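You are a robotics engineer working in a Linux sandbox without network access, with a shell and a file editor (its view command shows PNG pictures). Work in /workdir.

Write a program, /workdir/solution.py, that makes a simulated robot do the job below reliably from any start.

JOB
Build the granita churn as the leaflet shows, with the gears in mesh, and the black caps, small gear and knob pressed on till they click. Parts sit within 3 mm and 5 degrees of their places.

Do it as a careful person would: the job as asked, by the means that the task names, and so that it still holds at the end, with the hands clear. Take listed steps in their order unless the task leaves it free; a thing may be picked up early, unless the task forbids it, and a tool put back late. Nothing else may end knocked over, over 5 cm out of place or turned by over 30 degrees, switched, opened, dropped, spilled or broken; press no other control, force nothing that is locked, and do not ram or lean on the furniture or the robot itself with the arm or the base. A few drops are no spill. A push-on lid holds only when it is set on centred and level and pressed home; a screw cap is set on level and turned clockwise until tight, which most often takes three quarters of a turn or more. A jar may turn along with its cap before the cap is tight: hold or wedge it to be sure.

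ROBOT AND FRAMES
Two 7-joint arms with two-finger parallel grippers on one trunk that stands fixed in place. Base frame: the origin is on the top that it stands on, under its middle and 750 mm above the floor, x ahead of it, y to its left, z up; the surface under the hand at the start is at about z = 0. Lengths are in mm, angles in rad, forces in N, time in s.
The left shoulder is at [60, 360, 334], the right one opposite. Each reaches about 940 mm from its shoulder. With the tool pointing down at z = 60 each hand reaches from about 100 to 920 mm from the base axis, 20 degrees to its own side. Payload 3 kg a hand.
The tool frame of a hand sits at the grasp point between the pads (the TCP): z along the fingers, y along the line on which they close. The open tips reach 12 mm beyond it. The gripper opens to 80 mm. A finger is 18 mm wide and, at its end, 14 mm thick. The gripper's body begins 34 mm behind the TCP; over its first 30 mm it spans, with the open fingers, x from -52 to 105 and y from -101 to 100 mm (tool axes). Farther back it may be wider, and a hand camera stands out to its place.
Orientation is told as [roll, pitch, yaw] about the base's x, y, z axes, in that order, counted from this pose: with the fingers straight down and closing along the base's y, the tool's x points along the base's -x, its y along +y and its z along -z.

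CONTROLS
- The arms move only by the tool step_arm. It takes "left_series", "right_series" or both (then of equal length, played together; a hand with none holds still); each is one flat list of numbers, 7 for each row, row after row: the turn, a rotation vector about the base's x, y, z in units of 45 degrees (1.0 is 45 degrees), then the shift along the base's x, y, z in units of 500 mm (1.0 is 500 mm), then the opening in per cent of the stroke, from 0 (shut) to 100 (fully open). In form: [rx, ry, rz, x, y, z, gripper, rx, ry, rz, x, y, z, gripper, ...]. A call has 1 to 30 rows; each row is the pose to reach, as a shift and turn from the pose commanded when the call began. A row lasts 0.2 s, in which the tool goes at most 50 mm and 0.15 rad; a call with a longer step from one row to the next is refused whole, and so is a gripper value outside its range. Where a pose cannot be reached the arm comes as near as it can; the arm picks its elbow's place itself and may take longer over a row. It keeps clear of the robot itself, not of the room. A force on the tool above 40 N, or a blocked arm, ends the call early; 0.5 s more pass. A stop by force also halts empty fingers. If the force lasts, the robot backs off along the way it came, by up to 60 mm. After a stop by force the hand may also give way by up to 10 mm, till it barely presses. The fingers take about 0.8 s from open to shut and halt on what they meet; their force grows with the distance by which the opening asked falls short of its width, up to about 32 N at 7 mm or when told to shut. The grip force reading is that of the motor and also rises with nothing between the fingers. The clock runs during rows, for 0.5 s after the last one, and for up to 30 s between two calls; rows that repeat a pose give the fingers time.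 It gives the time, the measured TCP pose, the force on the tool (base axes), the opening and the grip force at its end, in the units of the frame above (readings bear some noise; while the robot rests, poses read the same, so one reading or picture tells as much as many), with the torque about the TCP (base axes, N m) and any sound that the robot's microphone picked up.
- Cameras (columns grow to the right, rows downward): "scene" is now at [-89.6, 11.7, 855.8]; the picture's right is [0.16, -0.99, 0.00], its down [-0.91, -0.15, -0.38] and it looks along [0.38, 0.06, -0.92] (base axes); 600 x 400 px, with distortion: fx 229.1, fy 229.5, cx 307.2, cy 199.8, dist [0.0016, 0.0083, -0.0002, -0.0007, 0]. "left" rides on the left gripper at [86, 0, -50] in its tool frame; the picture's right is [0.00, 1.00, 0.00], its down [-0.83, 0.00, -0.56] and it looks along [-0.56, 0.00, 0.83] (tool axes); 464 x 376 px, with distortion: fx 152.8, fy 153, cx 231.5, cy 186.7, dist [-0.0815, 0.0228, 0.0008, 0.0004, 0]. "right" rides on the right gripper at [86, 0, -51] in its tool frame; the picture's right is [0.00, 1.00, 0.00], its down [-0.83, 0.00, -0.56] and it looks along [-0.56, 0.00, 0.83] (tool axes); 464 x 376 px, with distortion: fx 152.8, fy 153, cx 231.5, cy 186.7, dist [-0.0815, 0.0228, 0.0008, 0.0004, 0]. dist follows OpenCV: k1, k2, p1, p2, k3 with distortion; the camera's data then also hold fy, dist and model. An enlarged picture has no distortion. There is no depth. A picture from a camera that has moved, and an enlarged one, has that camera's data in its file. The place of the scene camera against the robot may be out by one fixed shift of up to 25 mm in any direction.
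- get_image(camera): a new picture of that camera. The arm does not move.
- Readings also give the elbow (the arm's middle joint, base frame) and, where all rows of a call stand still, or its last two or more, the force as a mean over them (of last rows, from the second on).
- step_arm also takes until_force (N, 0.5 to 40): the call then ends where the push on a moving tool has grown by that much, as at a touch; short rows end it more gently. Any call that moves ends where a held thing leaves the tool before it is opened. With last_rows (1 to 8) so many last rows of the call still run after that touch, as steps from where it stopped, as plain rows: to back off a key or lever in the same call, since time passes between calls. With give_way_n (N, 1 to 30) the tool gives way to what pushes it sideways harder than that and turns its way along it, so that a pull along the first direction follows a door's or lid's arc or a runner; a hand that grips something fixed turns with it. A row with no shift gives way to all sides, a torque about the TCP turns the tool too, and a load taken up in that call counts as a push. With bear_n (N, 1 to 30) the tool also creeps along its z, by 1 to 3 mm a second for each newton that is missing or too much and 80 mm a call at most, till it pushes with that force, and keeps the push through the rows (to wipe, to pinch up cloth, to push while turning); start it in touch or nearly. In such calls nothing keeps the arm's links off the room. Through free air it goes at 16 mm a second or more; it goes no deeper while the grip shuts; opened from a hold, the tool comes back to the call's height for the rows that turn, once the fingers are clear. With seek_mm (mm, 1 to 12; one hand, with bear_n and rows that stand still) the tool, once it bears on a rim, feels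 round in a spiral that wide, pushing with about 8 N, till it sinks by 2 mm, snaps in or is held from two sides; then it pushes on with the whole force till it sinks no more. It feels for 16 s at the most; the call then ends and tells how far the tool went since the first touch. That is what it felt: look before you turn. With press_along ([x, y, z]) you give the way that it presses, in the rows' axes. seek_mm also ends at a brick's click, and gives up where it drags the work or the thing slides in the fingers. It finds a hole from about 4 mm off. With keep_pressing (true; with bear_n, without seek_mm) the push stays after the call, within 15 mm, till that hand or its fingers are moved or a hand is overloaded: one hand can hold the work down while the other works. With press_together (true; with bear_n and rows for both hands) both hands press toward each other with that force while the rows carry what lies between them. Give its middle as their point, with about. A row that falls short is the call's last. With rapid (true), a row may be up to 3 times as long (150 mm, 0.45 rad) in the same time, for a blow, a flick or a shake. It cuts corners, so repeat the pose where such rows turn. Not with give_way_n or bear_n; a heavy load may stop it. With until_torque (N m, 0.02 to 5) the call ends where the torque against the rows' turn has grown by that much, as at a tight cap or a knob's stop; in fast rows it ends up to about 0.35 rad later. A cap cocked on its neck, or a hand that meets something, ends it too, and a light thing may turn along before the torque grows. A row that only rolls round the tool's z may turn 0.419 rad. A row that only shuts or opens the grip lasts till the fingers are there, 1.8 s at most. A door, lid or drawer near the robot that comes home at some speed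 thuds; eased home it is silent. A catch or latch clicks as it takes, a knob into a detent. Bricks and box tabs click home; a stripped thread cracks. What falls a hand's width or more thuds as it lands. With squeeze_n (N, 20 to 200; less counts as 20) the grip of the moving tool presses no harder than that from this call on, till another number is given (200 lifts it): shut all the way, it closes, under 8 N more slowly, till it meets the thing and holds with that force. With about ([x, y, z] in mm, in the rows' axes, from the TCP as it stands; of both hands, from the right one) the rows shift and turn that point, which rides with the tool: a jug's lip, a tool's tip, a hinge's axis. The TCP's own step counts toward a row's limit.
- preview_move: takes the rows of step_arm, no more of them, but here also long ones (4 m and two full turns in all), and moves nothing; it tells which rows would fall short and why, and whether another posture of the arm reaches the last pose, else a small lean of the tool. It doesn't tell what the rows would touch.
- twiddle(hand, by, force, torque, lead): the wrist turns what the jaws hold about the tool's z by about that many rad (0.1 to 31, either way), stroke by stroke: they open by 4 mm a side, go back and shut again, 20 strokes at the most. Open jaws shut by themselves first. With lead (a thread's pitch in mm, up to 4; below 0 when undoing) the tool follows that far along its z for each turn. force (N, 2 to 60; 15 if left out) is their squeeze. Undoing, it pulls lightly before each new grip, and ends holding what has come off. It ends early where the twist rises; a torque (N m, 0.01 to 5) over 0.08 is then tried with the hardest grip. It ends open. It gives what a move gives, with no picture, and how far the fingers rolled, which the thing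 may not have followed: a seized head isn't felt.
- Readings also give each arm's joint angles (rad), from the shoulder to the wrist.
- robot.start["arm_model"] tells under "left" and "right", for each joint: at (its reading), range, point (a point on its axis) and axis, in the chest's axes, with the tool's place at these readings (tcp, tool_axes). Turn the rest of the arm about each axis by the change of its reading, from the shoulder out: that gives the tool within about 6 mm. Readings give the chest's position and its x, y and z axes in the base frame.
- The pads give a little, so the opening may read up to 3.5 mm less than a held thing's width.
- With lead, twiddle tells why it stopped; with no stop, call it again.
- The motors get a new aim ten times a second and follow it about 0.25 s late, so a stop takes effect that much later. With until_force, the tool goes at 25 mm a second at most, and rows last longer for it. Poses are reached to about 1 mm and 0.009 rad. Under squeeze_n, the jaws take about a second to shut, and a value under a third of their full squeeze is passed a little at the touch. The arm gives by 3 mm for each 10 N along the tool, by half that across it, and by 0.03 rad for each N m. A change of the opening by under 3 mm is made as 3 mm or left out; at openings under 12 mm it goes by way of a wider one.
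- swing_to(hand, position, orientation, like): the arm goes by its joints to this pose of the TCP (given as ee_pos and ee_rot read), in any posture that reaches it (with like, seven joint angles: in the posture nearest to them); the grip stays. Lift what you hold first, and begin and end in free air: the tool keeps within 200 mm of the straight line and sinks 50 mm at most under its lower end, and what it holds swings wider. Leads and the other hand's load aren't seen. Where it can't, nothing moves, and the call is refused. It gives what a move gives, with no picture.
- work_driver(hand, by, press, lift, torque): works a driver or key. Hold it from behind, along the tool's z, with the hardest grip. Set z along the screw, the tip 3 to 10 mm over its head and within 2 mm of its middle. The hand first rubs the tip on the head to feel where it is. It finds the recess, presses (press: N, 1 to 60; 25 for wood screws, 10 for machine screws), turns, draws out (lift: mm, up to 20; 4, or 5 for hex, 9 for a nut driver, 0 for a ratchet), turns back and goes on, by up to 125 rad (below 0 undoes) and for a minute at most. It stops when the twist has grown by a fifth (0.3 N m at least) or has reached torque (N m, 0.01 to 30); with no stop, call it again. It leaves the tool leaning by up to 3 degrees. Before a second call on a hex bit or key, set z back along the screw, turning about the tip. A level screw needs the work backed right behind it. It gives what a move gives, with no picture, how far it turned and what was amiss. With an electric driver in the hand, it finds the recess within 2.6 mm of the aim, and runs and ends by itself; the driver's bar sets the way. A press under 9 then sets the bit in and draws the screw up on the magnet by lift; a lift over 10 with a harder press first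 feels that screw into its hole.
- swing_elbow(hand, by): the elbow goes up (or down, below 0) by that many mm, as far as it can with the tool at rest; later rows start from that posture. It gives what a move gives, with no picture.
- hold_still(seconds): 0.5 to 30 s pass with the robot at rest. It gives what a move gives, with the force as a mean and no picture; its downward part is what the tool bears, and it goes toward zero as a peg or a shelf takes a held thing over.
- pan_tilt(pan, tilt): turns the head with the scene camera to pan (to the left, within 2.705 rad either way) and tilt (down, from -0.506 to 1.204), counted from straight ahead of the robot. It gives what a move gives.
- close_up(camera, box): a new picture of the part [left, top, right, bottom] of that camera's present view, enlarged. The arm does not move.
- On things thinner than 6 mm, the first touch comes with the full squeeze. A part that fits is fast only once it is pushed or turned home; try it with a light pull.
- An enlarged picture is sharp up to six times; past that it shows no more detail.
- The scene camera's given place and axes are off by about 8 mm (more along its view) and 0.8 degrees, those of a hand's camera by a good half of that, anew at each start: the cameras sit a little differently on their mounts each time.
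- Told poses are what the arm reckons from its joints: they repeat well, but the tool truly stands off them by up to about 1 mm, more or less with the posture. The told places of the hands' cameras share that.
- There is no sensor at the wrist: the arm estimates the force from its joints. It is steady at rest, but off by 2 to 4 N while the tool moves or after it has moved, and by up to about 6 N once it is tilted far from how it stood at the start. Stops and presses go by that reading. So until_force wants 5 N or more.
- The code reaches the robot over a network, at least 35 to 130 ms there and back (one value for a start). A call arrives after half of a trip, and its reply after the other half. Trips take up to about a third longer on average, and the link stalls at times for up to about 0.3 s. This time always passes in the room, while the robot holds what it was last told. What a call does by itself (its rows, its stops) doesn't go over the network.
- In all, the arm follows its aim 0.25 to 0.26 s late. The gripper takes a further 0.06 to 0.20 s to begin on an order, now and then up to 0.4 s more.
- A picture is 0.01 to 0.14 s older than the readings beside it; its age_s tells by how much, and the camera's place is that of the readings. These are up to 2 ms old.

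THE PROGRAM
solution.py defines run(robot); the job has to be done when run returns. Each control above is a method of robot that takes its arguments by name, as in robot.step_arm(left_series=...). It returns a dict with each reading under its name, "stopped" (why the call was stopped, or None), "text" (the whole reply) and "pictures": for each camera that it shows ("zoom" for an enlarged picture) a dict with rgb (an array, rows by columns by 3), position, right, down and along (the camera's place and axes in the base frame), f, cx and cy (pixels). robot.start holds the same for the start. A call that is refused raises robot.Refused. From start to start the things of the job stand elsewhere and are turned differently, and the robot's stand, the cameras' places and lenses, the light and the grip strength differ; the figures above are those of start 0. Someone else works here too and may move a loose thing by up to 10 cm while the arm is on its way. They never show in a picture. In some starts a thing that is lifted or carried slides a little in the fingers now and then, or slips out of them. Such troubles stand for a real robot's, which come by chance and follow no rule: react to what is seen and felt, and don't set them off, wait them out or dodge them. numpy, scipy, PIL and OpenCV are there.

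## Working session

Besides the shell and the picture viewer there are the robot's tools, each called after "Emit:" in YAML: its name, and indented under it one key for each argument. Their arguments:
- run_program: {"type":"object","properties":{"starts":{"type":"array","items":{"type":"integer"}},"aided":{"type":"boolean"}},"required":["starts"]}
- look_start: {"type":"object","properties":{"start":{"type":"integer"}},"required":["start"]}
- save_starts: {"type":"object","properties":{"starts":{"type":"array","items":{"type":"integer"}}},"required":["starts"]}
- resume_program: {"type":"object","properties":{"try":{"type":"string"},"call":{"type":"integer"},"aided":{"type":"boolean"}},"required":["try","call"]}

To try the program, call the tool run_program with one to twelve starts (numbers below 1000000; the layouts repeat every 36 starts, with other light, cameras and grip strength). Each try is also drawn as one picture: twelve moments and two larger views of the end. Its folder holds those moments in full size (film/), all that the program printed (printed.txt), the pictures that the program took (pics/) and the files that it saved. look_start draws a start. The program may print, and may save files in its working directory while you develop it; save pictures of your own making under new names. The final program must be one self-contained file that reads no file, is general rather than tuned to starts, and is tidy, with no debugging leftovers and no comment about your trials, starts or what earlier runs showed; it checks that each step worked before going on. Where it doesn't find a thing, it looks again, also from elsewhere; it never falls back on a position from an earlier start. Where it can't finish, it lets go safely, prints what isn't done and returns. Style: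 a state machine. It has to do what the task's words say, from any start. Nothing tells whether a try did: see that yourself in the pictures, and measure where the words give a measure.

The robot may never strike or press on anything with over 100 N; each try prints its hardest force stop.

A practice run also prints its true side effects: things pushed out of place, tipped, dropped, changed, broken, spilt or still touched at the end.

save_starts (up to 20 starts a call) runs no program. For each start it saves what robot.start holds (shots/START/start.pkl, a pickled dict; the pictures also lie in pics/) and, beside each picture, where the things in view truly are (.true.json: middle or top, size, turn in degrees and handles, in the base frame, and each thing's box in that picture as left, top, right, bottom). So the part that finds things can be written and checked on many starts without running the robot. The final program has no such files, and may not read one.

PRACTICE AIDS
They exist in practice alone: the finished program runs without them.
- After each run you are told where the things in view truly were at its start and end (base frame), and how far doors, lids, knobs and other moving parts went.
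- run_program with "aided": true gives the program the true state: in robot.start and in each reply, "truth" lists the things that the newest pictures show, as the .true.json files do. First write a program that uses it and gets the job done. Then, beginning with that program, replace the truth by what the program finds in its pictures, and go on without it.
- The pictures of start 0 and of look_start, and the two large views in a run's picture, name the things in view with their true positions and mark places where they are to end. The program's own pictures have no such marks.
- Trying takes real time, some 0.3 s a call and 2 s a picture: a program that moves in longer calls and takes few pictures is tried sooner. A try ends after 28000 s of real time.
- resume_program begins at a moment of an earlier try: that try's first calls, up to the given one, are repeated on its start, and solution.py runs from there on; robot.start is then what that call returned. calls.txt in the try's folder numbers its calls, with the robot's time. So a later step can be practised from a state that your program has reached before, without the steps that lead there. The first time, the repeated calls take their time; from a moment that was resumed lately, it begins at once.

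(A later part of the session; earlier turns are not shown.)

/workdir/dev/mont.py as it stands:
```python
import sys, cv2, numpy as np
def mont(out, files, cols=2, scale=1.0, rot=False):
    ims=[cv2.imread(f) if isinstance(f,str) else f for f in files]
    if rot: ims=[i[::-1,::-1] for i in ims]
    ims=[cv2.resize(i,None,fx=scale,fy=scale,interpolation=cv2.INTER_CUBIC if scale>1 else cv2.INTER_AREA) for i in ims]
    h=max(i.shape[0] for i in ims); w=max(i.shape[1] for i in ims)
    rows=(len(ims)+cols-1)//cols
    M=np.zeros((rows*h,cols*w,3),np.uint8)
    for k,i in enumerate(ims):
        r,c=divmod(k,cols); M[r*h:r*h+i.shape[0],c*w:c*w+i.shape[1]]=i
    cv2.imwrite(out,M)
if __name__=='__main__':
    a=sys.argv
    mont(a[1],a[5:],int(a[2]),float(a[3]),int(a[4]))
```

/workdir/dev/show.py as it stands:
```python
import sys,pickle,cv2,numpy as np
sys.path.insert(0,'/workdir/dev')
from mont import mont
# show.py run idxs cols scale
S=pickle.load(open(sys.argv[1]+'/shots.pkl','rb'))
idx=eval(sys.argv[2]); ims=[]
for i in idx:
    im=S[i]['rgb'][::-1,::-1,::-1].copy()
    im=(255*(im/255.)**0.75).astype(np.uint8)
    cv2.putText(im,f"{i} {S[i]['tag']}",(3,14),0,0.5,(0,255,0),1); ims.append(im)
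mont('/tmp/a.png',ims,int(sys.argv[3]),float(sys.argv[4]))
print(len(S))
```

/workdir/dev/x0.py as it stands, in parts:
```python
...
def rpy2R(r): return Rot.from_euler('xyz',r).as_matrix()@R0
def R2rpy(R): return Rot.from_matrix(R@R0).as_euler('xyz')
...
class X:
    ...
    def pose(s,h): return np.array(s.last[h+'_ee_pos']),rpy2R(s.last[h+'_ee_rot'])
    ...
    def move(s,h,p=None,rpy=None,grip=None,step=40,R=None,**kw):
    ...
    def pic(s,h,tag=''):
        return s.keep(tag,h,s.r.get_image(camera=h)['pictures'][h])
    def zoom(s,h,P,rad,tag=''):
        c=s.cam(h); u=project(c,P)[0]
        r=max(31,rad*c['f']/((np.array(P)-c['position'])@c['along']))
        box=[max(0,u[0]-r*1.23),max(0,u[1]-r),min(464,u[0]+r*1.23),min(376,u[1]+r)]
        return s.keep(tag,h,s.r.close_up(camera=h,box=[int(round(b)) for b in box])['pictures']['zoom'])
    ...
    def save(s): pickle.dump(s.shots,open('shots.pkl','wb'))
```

View /tmp/b.png

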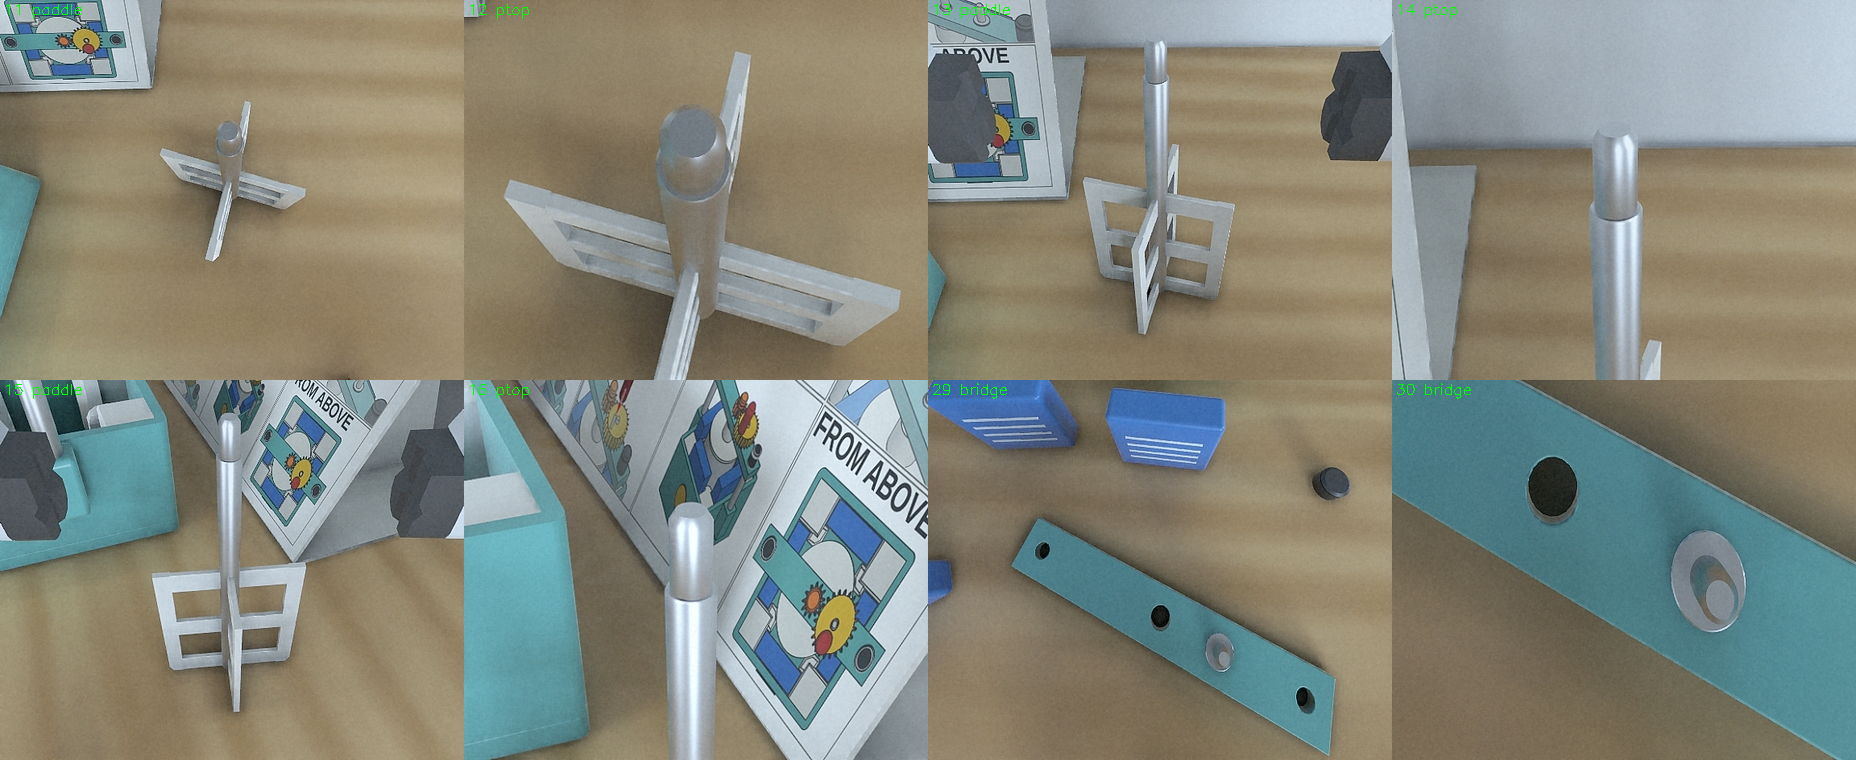

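View /tmp/a.png

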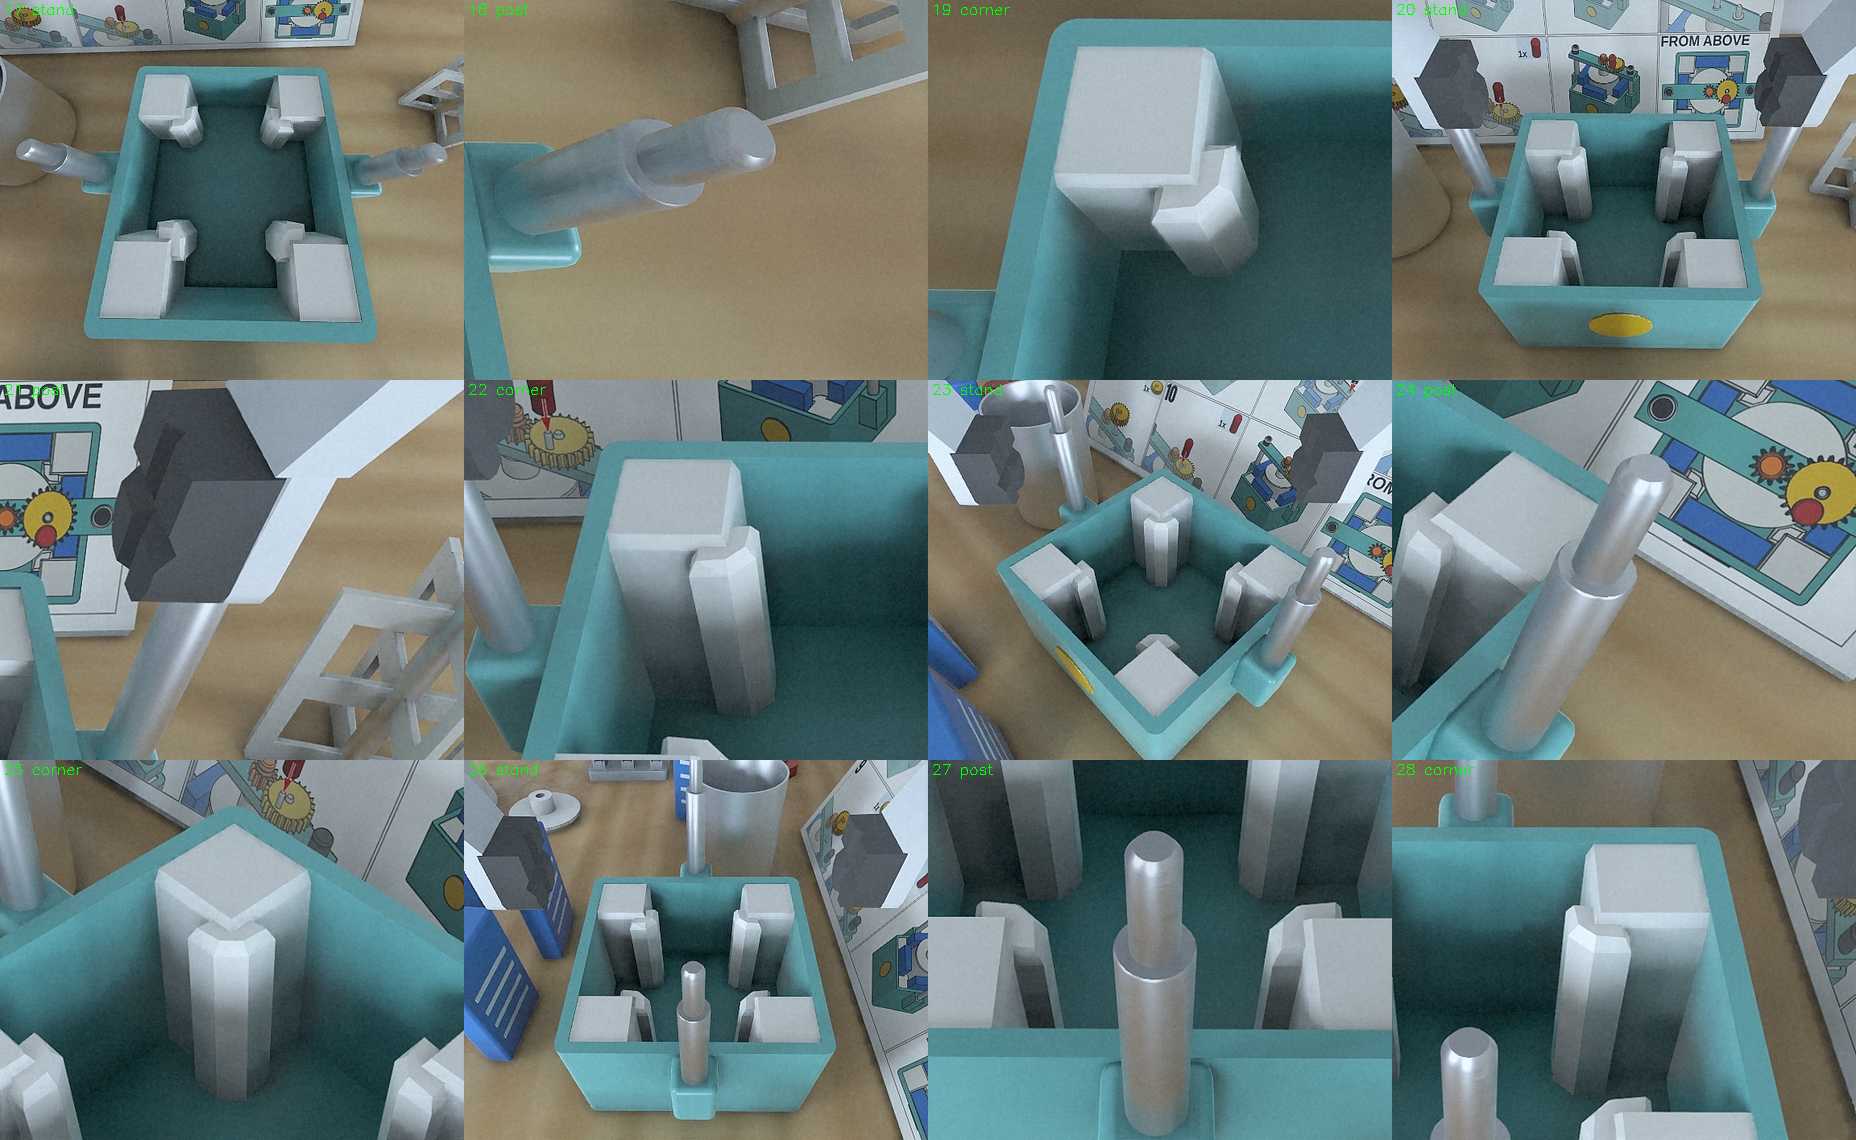

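View /workdir/runs/004_start0/film.png

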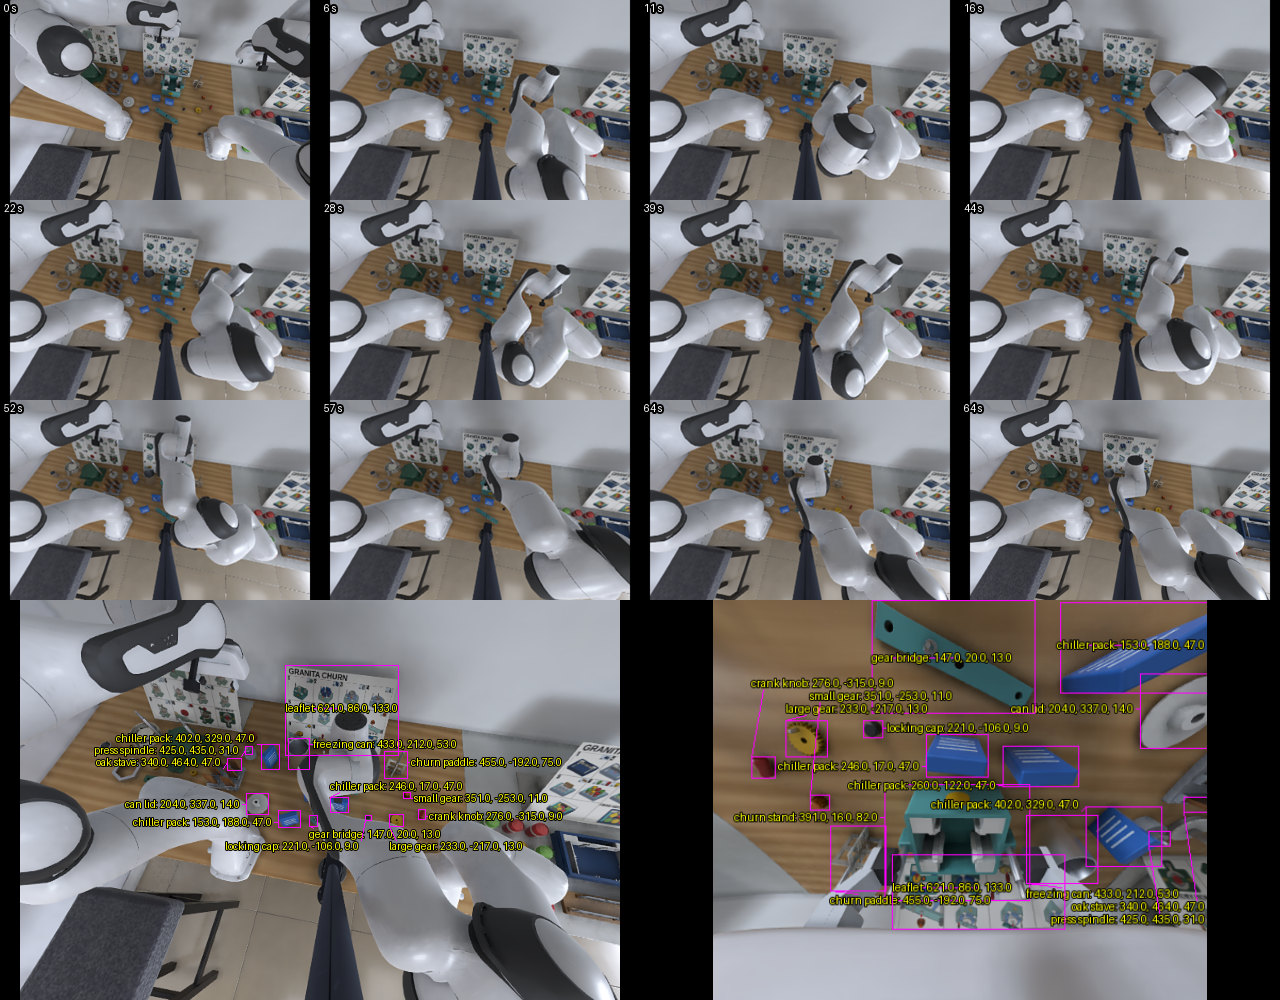

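```bash
cd /workdir
cat > dev/t_fk.py <<'EOF'
import sys,pickle,numpy as np
sys.path.insert(0,'/workdir/dev')
from x0 import *
st=pickle.load(open('/workdir/shots/0/start.pkl','rb'))
S=pickle.load(open('/workdir/runs/004_start0/shots.pkl','rb'))
def fk(m,q):
    R=np.eye(3);t=np.zeros(3);out=[]
    for a,p,q0,qi in zip(m['axis'],m['point'],m['at'],q):
        a=np.array(a)/np.linalg.norm(a);p=np.array(p)
        out.append((R@p+t,R@a))
        r=Rot.from_rotvec(a*(qi-q0)).as_matrix()
        t=t+R@(p-r@p);R=R@r
    return R@np.array(m['tcp'])+t+np.array(st['chest position']),R@np.array(m['tool_axes']).T,out
m=st['arm_model']['right']
for s in S[::4]:
    p,R,_=fk(m,s['state']['right_joint angles'])
    print(np.round(p-s['state']['right_ee_pos'],1),np.round(R2rpy(R)-s['state']['right_ee_rot'],4))
for h in('left','right'):
    p,R,o=fk(st['arm_model'][h],np.zeros(7)); print(h,p.round(1),R.round(3).tolist())
    for a,b in o: print(a.round(1),b.round(3))
for s in (1,6,10,28):
    t=pickle.load(open(f'/workdir/shots/{s}/start.pkl','rb')); print(t['chest position'],t['left_ee_pos'],t['left_ee_rot'],t['right_ee_pos'],t['right_ee_rot'],t['head pan, tilt'],t['pictures']['scene']['position'],[(round(t['pictures'][c]['f'],1),t['pictures'][c]['rgb'].shape) for c in t['pictures']])
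    for h in('left','right'):
        c=t['pictures'][h];R=rpy2R(t[h+'_ee_rot']);print('  ',(R.T@(c['position']-t[h+'_ee_pos'])).round(1),(R.T@c['along']).round(4),c['dist'],c['cx'],c['cy'])
EOF
python3 dev/t_fk.py
```

```text
[0.2 0.2 0.3] [ 0.0002 -0.0002 -0.    ]
[0.  0.2 0.4] [ 0.0002 -0.0005  0.0007]
[ 0.3 -0.1  0.4] [-0.0008  0.0003 -0.0009]
[0.1 0.3 0.4] [-0.0005 -0.0015  0.0008]
[-0.2 -0.4 -0.1] [-0.0006  0.0011  0.0003]
[ 0.6 -0.5  0.3] [ 0.0007 -0.0013 -0.0017]
[-0.2  0.1 -0. ] [-0.0003 -0.0002  0.0006]
[0. 0. 0.] [0.0011 0.0014 0.0002]
left [ -28.   359.9 1241.2] [[1.0, -0.0, 0.0], [0.0, 1.0, 0.0], [-0.0, -0.0, 1.0]]
[ 60. 360.   0.] [ 0.  0. -1.]
[ 60. 360.   0.] [-0.  1.  0.]
[ 60. 360. 316.] [-0.  0. -1.]
[142.5 360.  316. ] [-0.  1. -0.]
[ 60.  360.  700.1] [ 0.  0. -1.]
[ 60.  360.  700.1] [-0.  1.  0.]
[-28.  360.  807.1] [-0. -0. -1.]
right [ -28.1 -360.  1241.1] [[1.0, 0.0, -0.0], [-0.0, 1.0, 0.0], [0.0, -0.0, 1.0]]
[  60. -360.    0.] [0. 0. 1.]
[  60. -360.    0.] [0. 1. 0.]
[  60. -360.  316.] [-0.  0.  1.]
[ 142.5 -360.   316.1] [ 0.  1. -0.]
[  60.  -359.9  700.1] [-0.  0.  1.]
[  60.  -359.9  700.1] [ 0.  1. -0.]
[ -28.1 -359.9  807. ] [-0.  0.  1.]
[-0.0, 0.0, 333.9] [629.7, 113.6, 365.3] [0.0, 0.0, 0.0] [545.7, -388.8, 345.5] [0.0, 0.0, 0.0] [-0.063, 1.124] [-83.3  -4.8 859.7] [(276.2, (400, 600, 3)), (152.8, (376, 464, 3)), (152.8, (376, 464, 3))]
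   [ 86.1   0.4 -51.6] [-5.631e-01 -5.000e-04  8.264e-01] [-0.0815  0.0228  0.0008  0.0004  0.    ] 231.5 186.7
   [ 86.4   0.  -50.7] [-5.628e-01 -8.000e-04  8.266e-01] [-0.0815  0.0228  0.0008  0.0004  0.    ] 231.5 186.7
[0.0, -0.1, 334.2] [571.3, -80.7, 323.9] [0.0, 0.0, 0.0] [378.6, -442.2, 369.4] [0.0, 0.0, -0.002] [-0.705, 1.082] [-98.4 -52.5 862.9] [(265.5, (400, 600, 3)), (152.8, (376, 464, 3)), (152.8, (376, 464, 3))]
   [ 86.5  -0.1 -51.3] [-5.619e-01 -3.000e-04  8.272e-01] [-0.0815  0.0228  0.0008  0.0004  0.    ] 231.5 186.7
   [ 86.1  -1.  -50.4] [-5.615e-01  2.000e-04  8.275e-01] [-0.0815  0.0228  0.0008  0.0004  0.    ] 231.5 186.7
[0.1, -0.1, 333.9] [552.3, -89.1, 290.0] [0.002, 0.002, 0.0] [69.0, -779.8, 355.7] [0.0, 0.0, 0.0] [-0.716, 0.984] [-91.9 -59.2 871.3] [(229.2, (400, 600, 3)), (152.8, (376, 464, 3)), (152.8, (376, 464, 3))]
   [ 86.    0.4 -51.3] [-5.626e-01 -5.000e-04  8.268e-01] [-0.0815  0.0228  0.0008  0.0004  0.    ] 231.5 186.7
   [ 86.4   0.3 -50.3] [-5.614e-01  3.000e-04  8.276e-01] [-0.0815  0.0228  0.0008  0.0004  0.    ] 231.5 186.7
[-0.0, 0.0, 334.1] [556.4, -43.5, 312.4] [0.0, 0.0, 0.0] [68.9, -779.7, 302.3] [0.0, 0.0, 0.0] [-0.993, 1.119] [-117.8  -64.7  860. ] [(266.9, (400, 600, 3)), (152.8, (376, 464, 3)), (152.8, (376, 464, 3))]
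   [ 86.1   0.1 -51.8] [-0.5627  0.0012  0.8266] [-0.0815  0.0228  0.0008  0.0004  0.    ] 231.5 186.7
   [ 87.3   0.1 -50.3] [-0.5625  0.0015  0.8268] [-0.0815  0.0228  0.0008  0.0004  0.    ] 231.5 186.7
```

```bash
cd /workdir; cat > dev/k0.py <<'EOF'
import numpy as np
from x0 import *
SIGN={'right':np.ones(7),'left':np.array([-1.,1,-1,1,-1,1,-1])}
SH={'right':np.array([60,-360,334.]),'left':np.array([60,360,334.])}
RANGE=np.array([[-2.86234, 2.86234], [-1.72788, 1.72788], [-2.86234, 2.86234], [0.10472, 3.03687], [-2.86234, 2.86234], [-0.57596, 3.12414], [-3.64774, 2.07694]])
def rz(a):
    a=np.asarray(a,float);c,s,o=np.cos(a),np.sin(a),np.zeros_like(a)
    return np.stack([c,-s,o,s,c,o,o,o,o+1],-1).reshape(a.shape+(3,3))
def ry(a):
    a=np.asarray(a,float);c,s,o=np.cos(a),np.sin(a),np.zeros_like(a)
    return np.stack([c,o,s,o,o+1,o,-s,o,c],-1).reshape(a.shape+(3,3))
UP=np.array([82.5,0,316]);FORE=np.array([-82.5,0,384]);HAND=np.array([-88,0,207.])
def T(M): return np.swapaxes(M,-1,-2)
def fk(h,q):
    q=np.asarray(q)*SIGN[h]
    A=rz(q[...,0])@ry(q[...,1])@rz(q[...,2]);B=A@ry(q[...,3]);C=B@rz(q[...,4]);D=C@ry(q[...,5])
    return SH[h]+A@UP+B@FORE+D@HAND, D@rz(q[...,6])
def ik(h,p,R,n=96):
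    q7=np.linspace(*RANGE[6],n)*SIGN[h][6]
    D=R@rz(-q7);W=np.asarray(p)-SH[h]-D@HAND
    a,b=np.linalg.norm(UP),np.linalg.norm(FORE)
    with np.errstate(invalid='ignore'):
        q4=np.arccos(((W*W).sum(-1)-a*a-b*b)/(2*a*b))+np.arctan2(82.5,316)+np.arctan2(82.5,384)
        wB=T(ry(q4))@UP+FORE;wD=(T(D)@W[...,None])[...,0]
        half=np.arccos(wB[:,2]/np.hypot(wD[:,0],wD[:,2]))
    out=[]
    for s in(1,-1):
        q6=(s*half-np.arctan2(wD[:,0],wD[:,2])+1.8)%(2*np.pi)-1.8
        v=(ry(q6)@wD[...,None])[...,0]
        q5=(np.arctan2(0*q4,wB[:,0])-np.arctan2(v[:,1],v[:,0])+np.pi)%(2*np.pi)-np.pi
        A=D@ry(-q6)@rz(-q5)@ry(-q4)
        for t in(1,-1):
            out.append(np.stack([np.arctan2(t*A[:,1,2],t*A[:,0,2]),t*np.arccos(np.clip(A[:,2,2],-1,1)),np.arctan2(t*A[:,2,1],-t*A[:,2,0]),q4,q5,q6,q7],-1))
    Q=np.concatenate(out)*SIGN[h]
    return Q[((Q>RANGE[:,0])&(Q<RANGE[:,1])).all(1)]
def best(h,p,rpy):
    Q=ik(h,p,rpy2R(rpy))
    if not len(Q): return None
    m=np.minimum(Q-RANGE[:,0],RANGE[:,1]-Q).min(1)
    c=Q[:,2]**2+0.3*Q[:,4]**2+0.1*Q[:,0]**2+10*np.maximum(0,0.3-m)
    return Q[c.argmin()]
def swing(x,h,p,rpy,show=False):
    q=best(h,p,rpy)
    try:
        x.last=x.r.swing_to(hand=h,position=[float(v) for v in p],orientation=[float(v) for v in rpy],like=None if q is None else q.tolist())
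    except x.r.Refused as e:
        print('REFUSED',h,p,rpy,q,e); return False
    if show: print(h,p,rpy,None if q is None else q.round(2),np.round(x.last[h+'_joint angles'],2),x.last[h+'_ee_pos'],x.last[h+'_ee_rot'],x.last['clock'],x.last['stopped'],[k for k in x.last if k not in x.r.start and 'allow' not in k])
    return True
if __name__=='__main__':
    for h in SH:
        Q=ik(h,[400,0,100],rpy2R([0,0.2,0.3]));p,R=fk(h,Q);print(len(Q),abs(p-[400,0,100]).max(),abs(R-rpy2R([0,.2,.3])).max())
    print(fk('left',[0.361, -0.059, 0.094, 2.094, 0.007, 1.107, 0.454]))
EOF
python3 dev/k0.py; cat > solution.py <<'EOF'
import sys; sys.path.insert(0,'/workdir/dev')
from k0 import *
def run(robot):
    x=X(robot)
    x.move('left',[400,400,400])
    # left camera looks at the right hand
    swing(x,'right',[380,-130,400],[0,0,0],1)
    print(x.last['text'])
    swing(x,'left',[380,130,400],[0,0,-1.57],1)
    x.pic('left','hand')
    x.move('left',[380,100,400],R=Rot.from_rotvec([-0.5,0,0]).as_matrix()@x.pose('left')[1])
    for yaw in (0,-1.57,1.57,0.8):
        x.move('right',rpy=[0,0,yaw])
        x.zoom('left',[380,-130,440],120,'hand')
        if abs(yaw)>1: x.zoom('left',[380,-130,410],55,'hand')
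    x.move('right',grip=0,rpy=[0,0,1.57]); x.zoom('left',[380,-130,410],55,'hand')
    x.pic('right','shut'); x.move('right',grip=100); x.move('right'); x.pic('right','open')
    swing(x,'left',[300,500,400],[0,0,0],1)
    # calibration views of the stand
    P=np.array([391,16,82.])
    for h in ('right','left'):
        sg=1 if h=='right' else -1
        for yaw,z,back,pitch in ((0,260,-40,0),(0.8,230,0,0),(1.6,260,-30,0),(2.4,230,0,0),(-0.8,230,-20,0),(0,260,40,-0.4),(0.8,280,-130,0.4)):
            yaw*=sg
            p=[P[0]-back*np.cos(yaw),P[1]-back*np.sin(yaw),z]
            if swing(x,h,p,[0,pitch,yaw],1):
                x.zoom(h,P,115,'stand')
        if h=='right':
            for n,Q,r,z in (('sgear',[351,-253,11],18,50),('knob',[276,-315,9],22,50),('lgear',[233,-217,13],32,50),('cap',[221,-106,9],16,50)):
                pass
            swing(x,h,[200,-700,400],[0,0,-1],1)
    h='left'
    for n,Q,r,views in (('can',[433,212,53],70,((0,200,-80),(0,150,70))),('pack',[402,329,47],60,((-0.4,180,-70),(-0.4,120,80),(-1.9,130,60))),('lid',[204,337,14],50,((2.5,150,-60),(-1.57,130,-60))),('cap',[221,-106,9],16,((-1.57,130,-60),(-2.5,60,40))),('lgear',[233,-217,13],32,((-1.57,100,-80),(-1.57,45,50),(-2.6,45,50))),('bridge',[140,5,13],40,((-1.57,150,-60),(-3.3,130,30)))):
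        for yaw,z,back in views:
            p=[Q[0]-back*np.cos(yaw),Q[1]-back*np.sin(yaw),260]
            if swing(x,h,p,[0,0,yaw],1):
                x.move(h,p[:2]+[z]); x.zoom(h,Q,r,n); x.move(h,p)
    x.save()
EOF
```

```text
47 3.979039320256561e-13 4.996003610813204e-16
49 3.979039320256561e-13 6.672387896340616e-16
(array([537.37884577, 125.31672955, 348.98682493]), array([[-9.99996946e-01, -2.29810677e-03, -9.09448463e-04],
       [-2.29777721e-03,  9.99997294e-01, -3.63259687e-04],
       [ 9.10280812e-04, -3.61168868e-04, -9.99999520e-01]]))
```

Emit:
run_program:
  starts: [0]

```text
start 0: the program ran to its end; ended at 124 s after 98 calls; force stops 0; side effects: none; picture: runs/005_start0/film.png
truly, at the start (base frame, mm): churn stand middle [391.0, 16.0, 82.0], turned -91.0 degrees; chiller pack middle [246.0, 17.0, 47.0], turned -96.0 degrees; chiller pack middle [402.0, 329.0, 47.0], turned 159.0 degrees; chiller pack middle [260.0, 122.0, 47.0], turned -88.0 degrees; chiller pack middle [153.0, 188.0, 47.0], turned 117.0 degrees; freezing can middle [433.0, 212.0, 53.0], turned 134.0 degrees; churn paddle middle [455.0, -192.0, 75.0], turned -15.0 degrees; can lid middle [204.0, 337.0, 14.0], turned 14.0 degrees; gear bridge middle [147.0, 20.0, 13.0], turned -114.0 degrees; large gear middle [233.0, -217.0, 13.0], turned -87.0 degrees; locking cap middle [221.0, -106.0, 9.0], turned -68.0 degrees; locking cap middle [55.0, -239.0, 9.0], turned -131.0 degrees; small gear middle [351.0, -253.0, 11.0], turned 113.0 degrees; crank knob middle [276.0, -315.0, 9.0], turned -19.0 degrees; leaflet middle [621.0, 86.0, 133.0], turned -89.0 degrees; granita pot middle [280.0, -565.0, 28.0], turned -90.0 degrees
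truly, at the end (base frame, mm): churn stand middle [391.0, 16.0, 82.0], turned -91.0 degrees; chiller pack middle [246.0, 17.0, 47.0], turned -96.0 degrees; chiller pack middle [402.0, 329.0, 47.0], turned 159.0 degrees; chiller pack middle [260.0, 122.0, 47.0], turned -88.0 degrees; chiller pack middle [153.0, 188.0, 47.0], turned 117.0 degrees; freezing can middle [433.0, 212.0, 53.0], turned 134.0 degrees; churn paddle middle [455.0, -192.0, 75.0], turned -15.0 degrees; can lid middle [204.0, 337.0, 14.0], turned 14.0 degrees; gear bridge middle [147.0, 20.0, 13.0], turned -114.0 degrees; large gear middle [233.0, -217.0, 13.0], turned -87.0 degrees; locking cap middle [221.0, -106.0, 9.0], turned -68.0 degrees; locking cap middle [55.0, -239.0, 9.0], turned -131.0 degrees; small gear middle [351.0, -253.0, 11.0], turned 113.0 degrees; crank knob middle [276.0, -315.0, 9.0], turned -19.0 degrees; granita pot middle [195.0, -650.0, 28.0], turned -90.0 degrees; granita pot middle [280.0, -650.0, 28.0], turned -90.0 degrees
4] [ 0.09 -0.32  0.05  2.61  0.02  0.85 -0.27] [ 0.09 -0.31  0.04  2.61  0.02  0.84 -0.27] [467.2, 302.0, 259.5] [-0.002, 0.0, -0.398] 77.0 None []
left [np.float64(328.3151204797692), np.float64(360.153467384692), 260] [0, 0, -0.4] [ 0.01 -0.87 -0.01  3.   -0.01  1.01 -0.39] [ 0.02 -0.87 -0.02  3.   -0.02  1.01 -0.39] [328.1, 360.1, 259.5] [0.004, 0.0, -0.4] 80.7 None []
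left [np.float64(421.3973740118102), np.float64(385.77800526124486), 260] [0, 0, -1.9] [-0.05 -0.48 -0.02  2.75 -0.01  0.87 -1.96] [-0.03 -0.47 -0.04  2.75 -0.02  0.87 -1.95] [422.0, 385.9, 259.7] [-0.005, -0.002, -1.901] 86.6 None []
REFUSED left [np.float64(155.931383067184), np.float64(372.9083286462374), 260] [0, 0, 2.5] None it found no way there; nothing moved
REFUSED left [np.float64(204.047779602644), np.float64(277.0000190240899), 260] [0, 0, -1.57] None it found no way there; nothing moved
left [np.float64(221.047779602644), np.float64(-165.9999809759101), 260] [0, 0, -1.57] [ 1.    0.09  0.28  2.15 -0.03  0.9  -0.27] [ 0.86  0.1   0.42  2.15 -0.05  0.9  -0.26] [220.6, -166.1, 260.1] [0.0, 0.0, -1.569] 92.5 None []
left [np.float64(253.04574462187736), np.float64(-82.06111423584174), 260] [0, 0, -2.5] [ 0.99 -0.1   0.17  2.39  0.02  0.86 -1.36] [ 0.94 -0.1   0.21  2.39  0.03  0.86 -1.36] [253.2, -81.6, 260.6] [0.0, -0.004, -2.498] 97.5 None []
REFUSED left [np.float64(233.06370613685866), np.float64(-296.9999746345468), 260] [0, 0, -1.57] [ 1.19199984  0.46792475  0.14474919  1.60908302 -0.07423641  1.06996618
 -0.212932  ] it found no way there; nothing moved
left [np.float64(232.96018366446333), np.float64(-167.00001585340829), 260] [0, 0, -1.57] [ 1.44  0.1  -0.19  2.14  0.02  0.9  -0.33] [ 1.3   0.1  -0.04  2.13  0.    0.91 -0.32] [232.9, -167.1, 259.6] [0.002, 0.003, -1.569] 103.3 None []
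left [np.float64(275.84443766844737), np.float64(-191.2249314089268), 260] [0, 0, -2.6] [ 0.96  0.21  0.25  2.   -0.07  0.94 -1.36] [ 0.94  0.21  0.27  2.   -0.07  0.94 -1.36] [275.9, -190.9, 259.9] [0.0, 0.0, -2.602] 109.1 None []
left [np.float64(140.047779602644), np.float64(-54.99998097591008), 260] [0, 0, -1.57] [ 1.3  -0.28  0.08  2.57  0.03  0.84 -0.21] [ 1.25 -0.28  0.13  2.58  0.05  0.84 -0.22] [139.5, -54.7, 259.7] [0.0, -0.002, -1.569] 115.1 None []
left [np.float64(169.62439309726594), np.float64(0.2676291757025533), 260] [0, 0, -3.3] [ 1.15 -0.43  0.13  2.71  0.07  0.86 -2.08] [ 1.15 -0.43  0.13  2.71  0.07  0.86 -2.08] [169.8, -0.3, 260.2] [0.002, 0.004, 2.983] 120.7 None []
```

```bash
cd /workdir; grep -E "^(right|left|REFUSED) " runs/005_start0/printed.txt | sed 's/np.float64//g; s/\(\.[0-9]\)[0-9]\{4,\}/\1/g' | head -18 | cut -c1-220; python3 dev/show.py runs/005_start0 "range(0,10)" 4 1
```

```text
right [380, -130, 400] [0, 0, 0] [ 0.49 -0.52  0.11  2.41  0.06  1.25  0.57] [ 0.47 -0.52  0.13  2.41  0.06  1.25  0.56] [380.0, -129.7, 399.8] [-0.003, -0.002, 0.0] 3.7 None []
left [380, 130, 400] [0, 0, -1.57] [ 0.5  -0.52  0.11  2.41  0.05  1.25 -1.  ] [ 0.5  -0.52  0.1   2.41  0.05  1.25 -1.  ] [379.7, 129.9, 399.7] [0.002, 0.002, -1.573] 5.8 None []
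left [300, 500, 400] [0, 0, 0] [-0.41 -0.93 -0.08  2.66 -0.07  1.4  -0.45] [-0.42 -0.93 -0.09  2.66 -0.07  1.4  -0.45] [299.4, 500.1, 399.6] [-0.003, -0.002, 0.004] 25.6 None []
right [(431.0), (16.0), 260] [0, 0, 0] [ 0.16  0.04  0.63  2.23 -0.03  0.88  0.81] [ 0.31  0.04  0.48  2.23 -0.02  0.89  0.81] [431.1, 16.2, 259.8] [-0.003, 0.003, -0.003] 28.7 None []
right [(391.0), (16.0), 230] [0, 0, 0.8] [-0.69  0.04  1.54  2.35 -0.05  0.79  0.09] [-0.64  0.03  1.5   2.35 -0.05  0.79  0.09] [391.1, 16.5, 230.0] [-0.002, 0.0, 0.798] 31.2 None []
right [(390.1), (45.9), 260] [0, 0, 1.6] [ 0.    0.02  0.89  2.25 -0.02  0.88 -0.7 ] [-0.12  0.03  1.01  2.25 -0.03  0.88 -0.69] [390.1, 45.8, 260.0] [0.0, 0.0, 1.599] 33.0 None []
right [(391.0), (16.0), 230] [0, 0, 2.4] [-0.62  0.01  1.47  2.35 -0.02  0.79 -1.54] [-0.13  0.    0.98  2.35  0.    0.79 -1.56] [390.8, 15.9, 229.9] [0.002, -0.002, 2.403] 35.0 None []
right [(404.9), (1.6), 230] [0, 0, -0.8] [-0.62 -0.01  1.43  2.36  0.02  0.79  1.59] [-0.08 -0.    0.89  2.36  0.    0.78  1.61] [405.1, 1.5, 229.7] [0.0, -0.002, -0.803] 40.0 None []
right [(351.0), (16.0), 260] [0, -0.4, 0] [ 0.96 -0.19  0.01  2.55 -0.57  0.63  1.41] [ 0.94 -0.19  0.02  2.55 -0.57  0.62  1.41] [350.9, 15.9, 259.7] [0.004, -0.4, 0.004] 42.5 None []
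right [(481.5), (109.2), 280] [0, 0.4, 0.8] [ 0.85  0.57 -0.02  1.34  0.02  1.63  0.03] [0.82 0.57 0.02 1.34 0.   1.63 0.04] [481.1, 109.6, 280.5] [0.002, 0.399, 0.803] 45.3 None []
right [200, -700, 400] [0, 0, -1] [-0.99 -0.61 -0.16  2.47 -0.09  1.28 -0.09] [-0.97 -0.62 -0.18  2.47 -0.1   1.28 -0.08] [199.3, -699.6, 399.7] [0.004, 0.002, -1.002] 49.1 None []
left [(431.0), (16.0), 260] [0, 0, 0] [ 0.86 -0.03 -0.11  2.31 -0.    0.87  0.75] [ 0.84 -0.04 -0.09  2.31 -0.01  0.87  0.76] [430.3, 16.0, 259.6] [0.002, -0.002, 0.0] 52.0 None []
left [(391.0), (16.0), 230] [0, 0, -0.8] [ 1.14 -0.07 -0.34  2.43 -0.03  0.77  0.03] [ 1.08 -0.07 -0.27  2.44 -0.03  0.77  0.02] [390.7, 16.0, 230.5] [0.002, -0.003, -0.806] 53.8 None []
left [(390.1), (-13.9), 260] [0, 0, -1.6] [ 0.79 -0.05  0.06  2.33  0.    0.86 -0.76] [ 0.87 -0.05 -0.02  2.33  0.    0.86 -0.76] [390.2, -13.5, 259.6] [0.0, -0.002, -1.602] 55.7 None []
left [(391.0), (16.0), 230] [0, 0, -2.4] [ 0.75 -0.06  0.05  2.43  0.    0.77 -1.6 ] [ 0.85 -0.06 -0.05  2.43 -0.    0.77 -1.59] [390.7, 15.8, 230.0] [0.0, -0.002, -2.398] 57.6 None []
left [(404.9), (30.3), 230] [0, 0, 0.8] [ 0.37 -0.07  0.4   2.43  0.04  0.77  1.53] [ 0.48 -0.06  0.28  2.43  0.03  0.78  1.54] [404.7, 30.2, 230.0] [0.002, 0.0, 0.799] 62.7 None []
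left [(351.0), (16.0), 260] [0, -0.4, 0] [ 0.85 -0.27  0.08  2.64 -0.55  0.6   1.35] [ 0.83 -0.27  0.1   2.64 -0.54  0.59  1.35] [350.6, 15.9, 260.0] [-0.003, -0.402, -0.001] 64.2 None []
left [(481.5), (-77.2), 280] [0, 0.4, -0.8] [ 0.73  0.49  0.09  1.48 -0.04  1.58  0.03] [ 0.72  0.49  0.11  1.48 -0.04  1.58  0.03] [481.5, -77.5, 280.2] [-0.002, 0.399, -0.801] 67.0 None []
35
```

View /tmp/a.png

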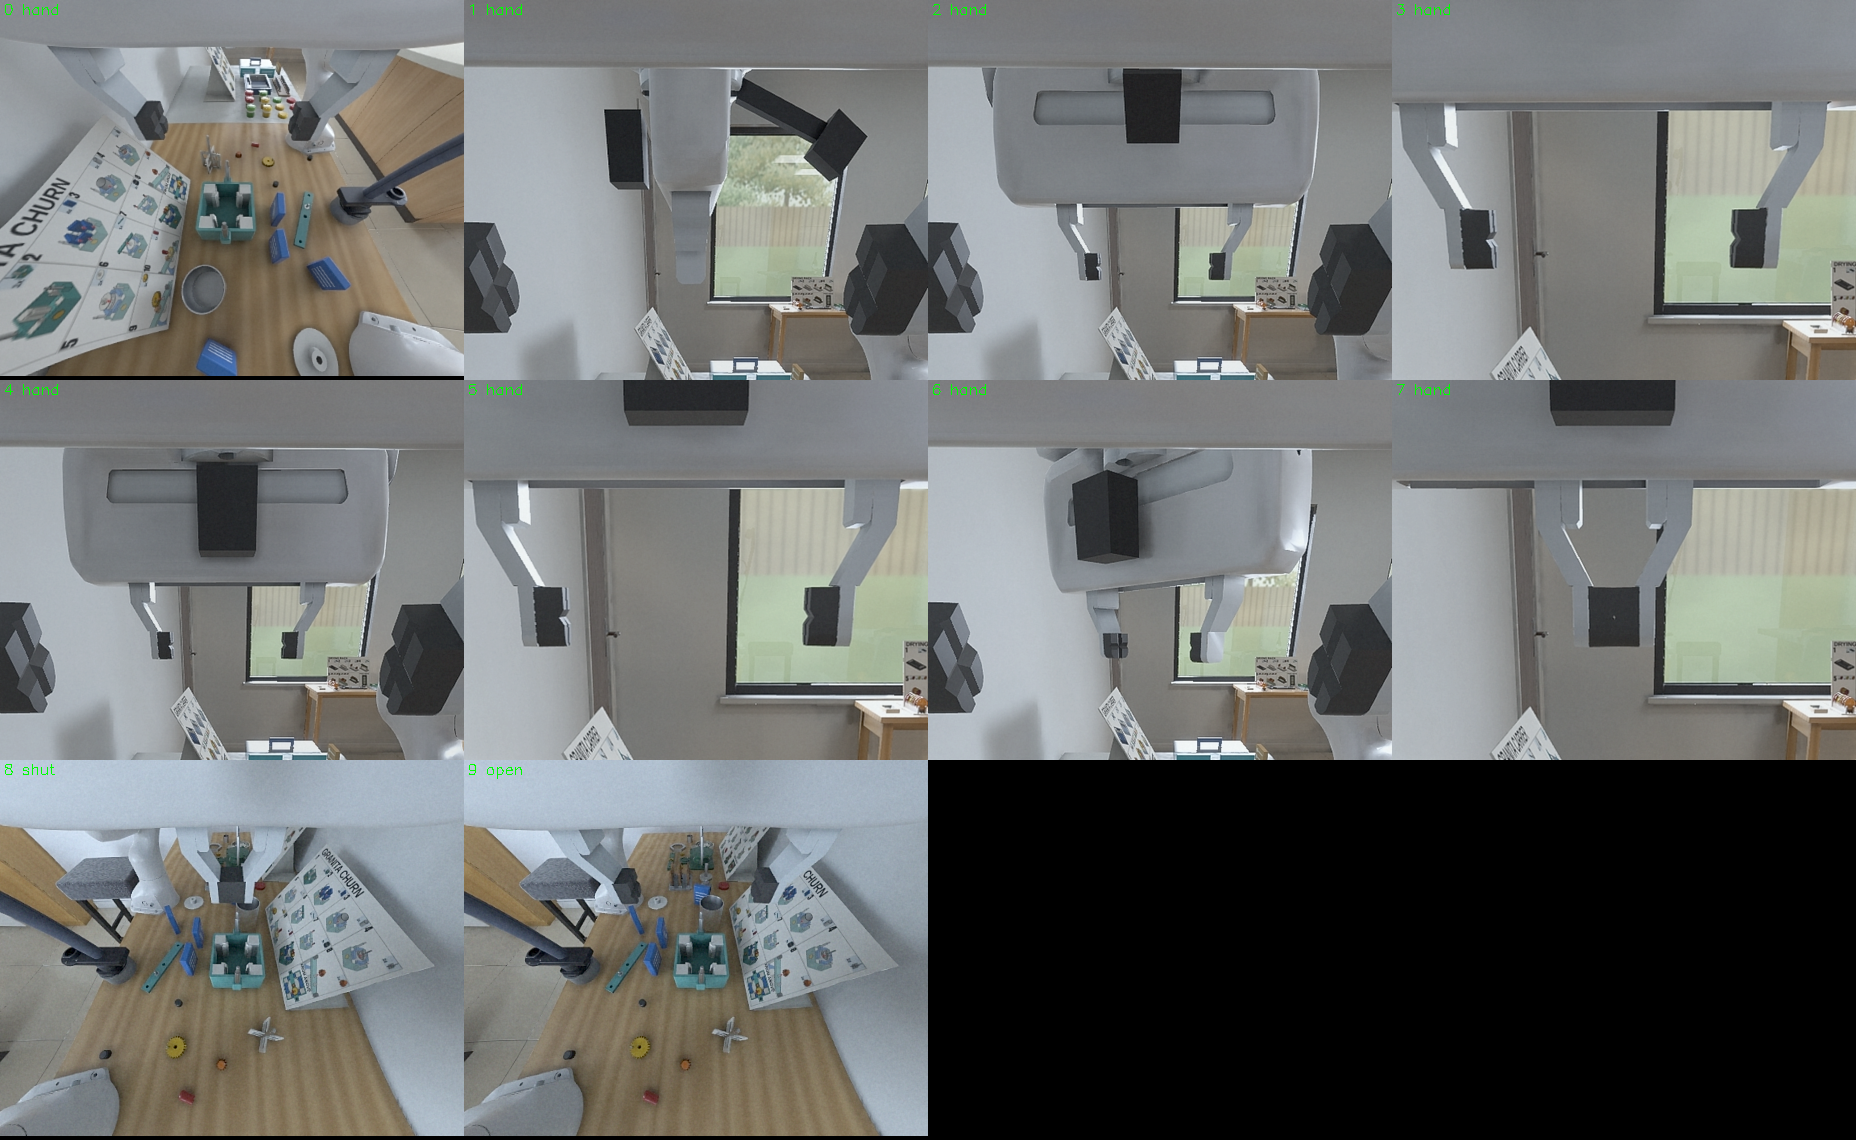

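```bash
cd /workdir; python3 dev/show.py runs/005_start0 "range(24,35)" 4 1
```

```text
35
```

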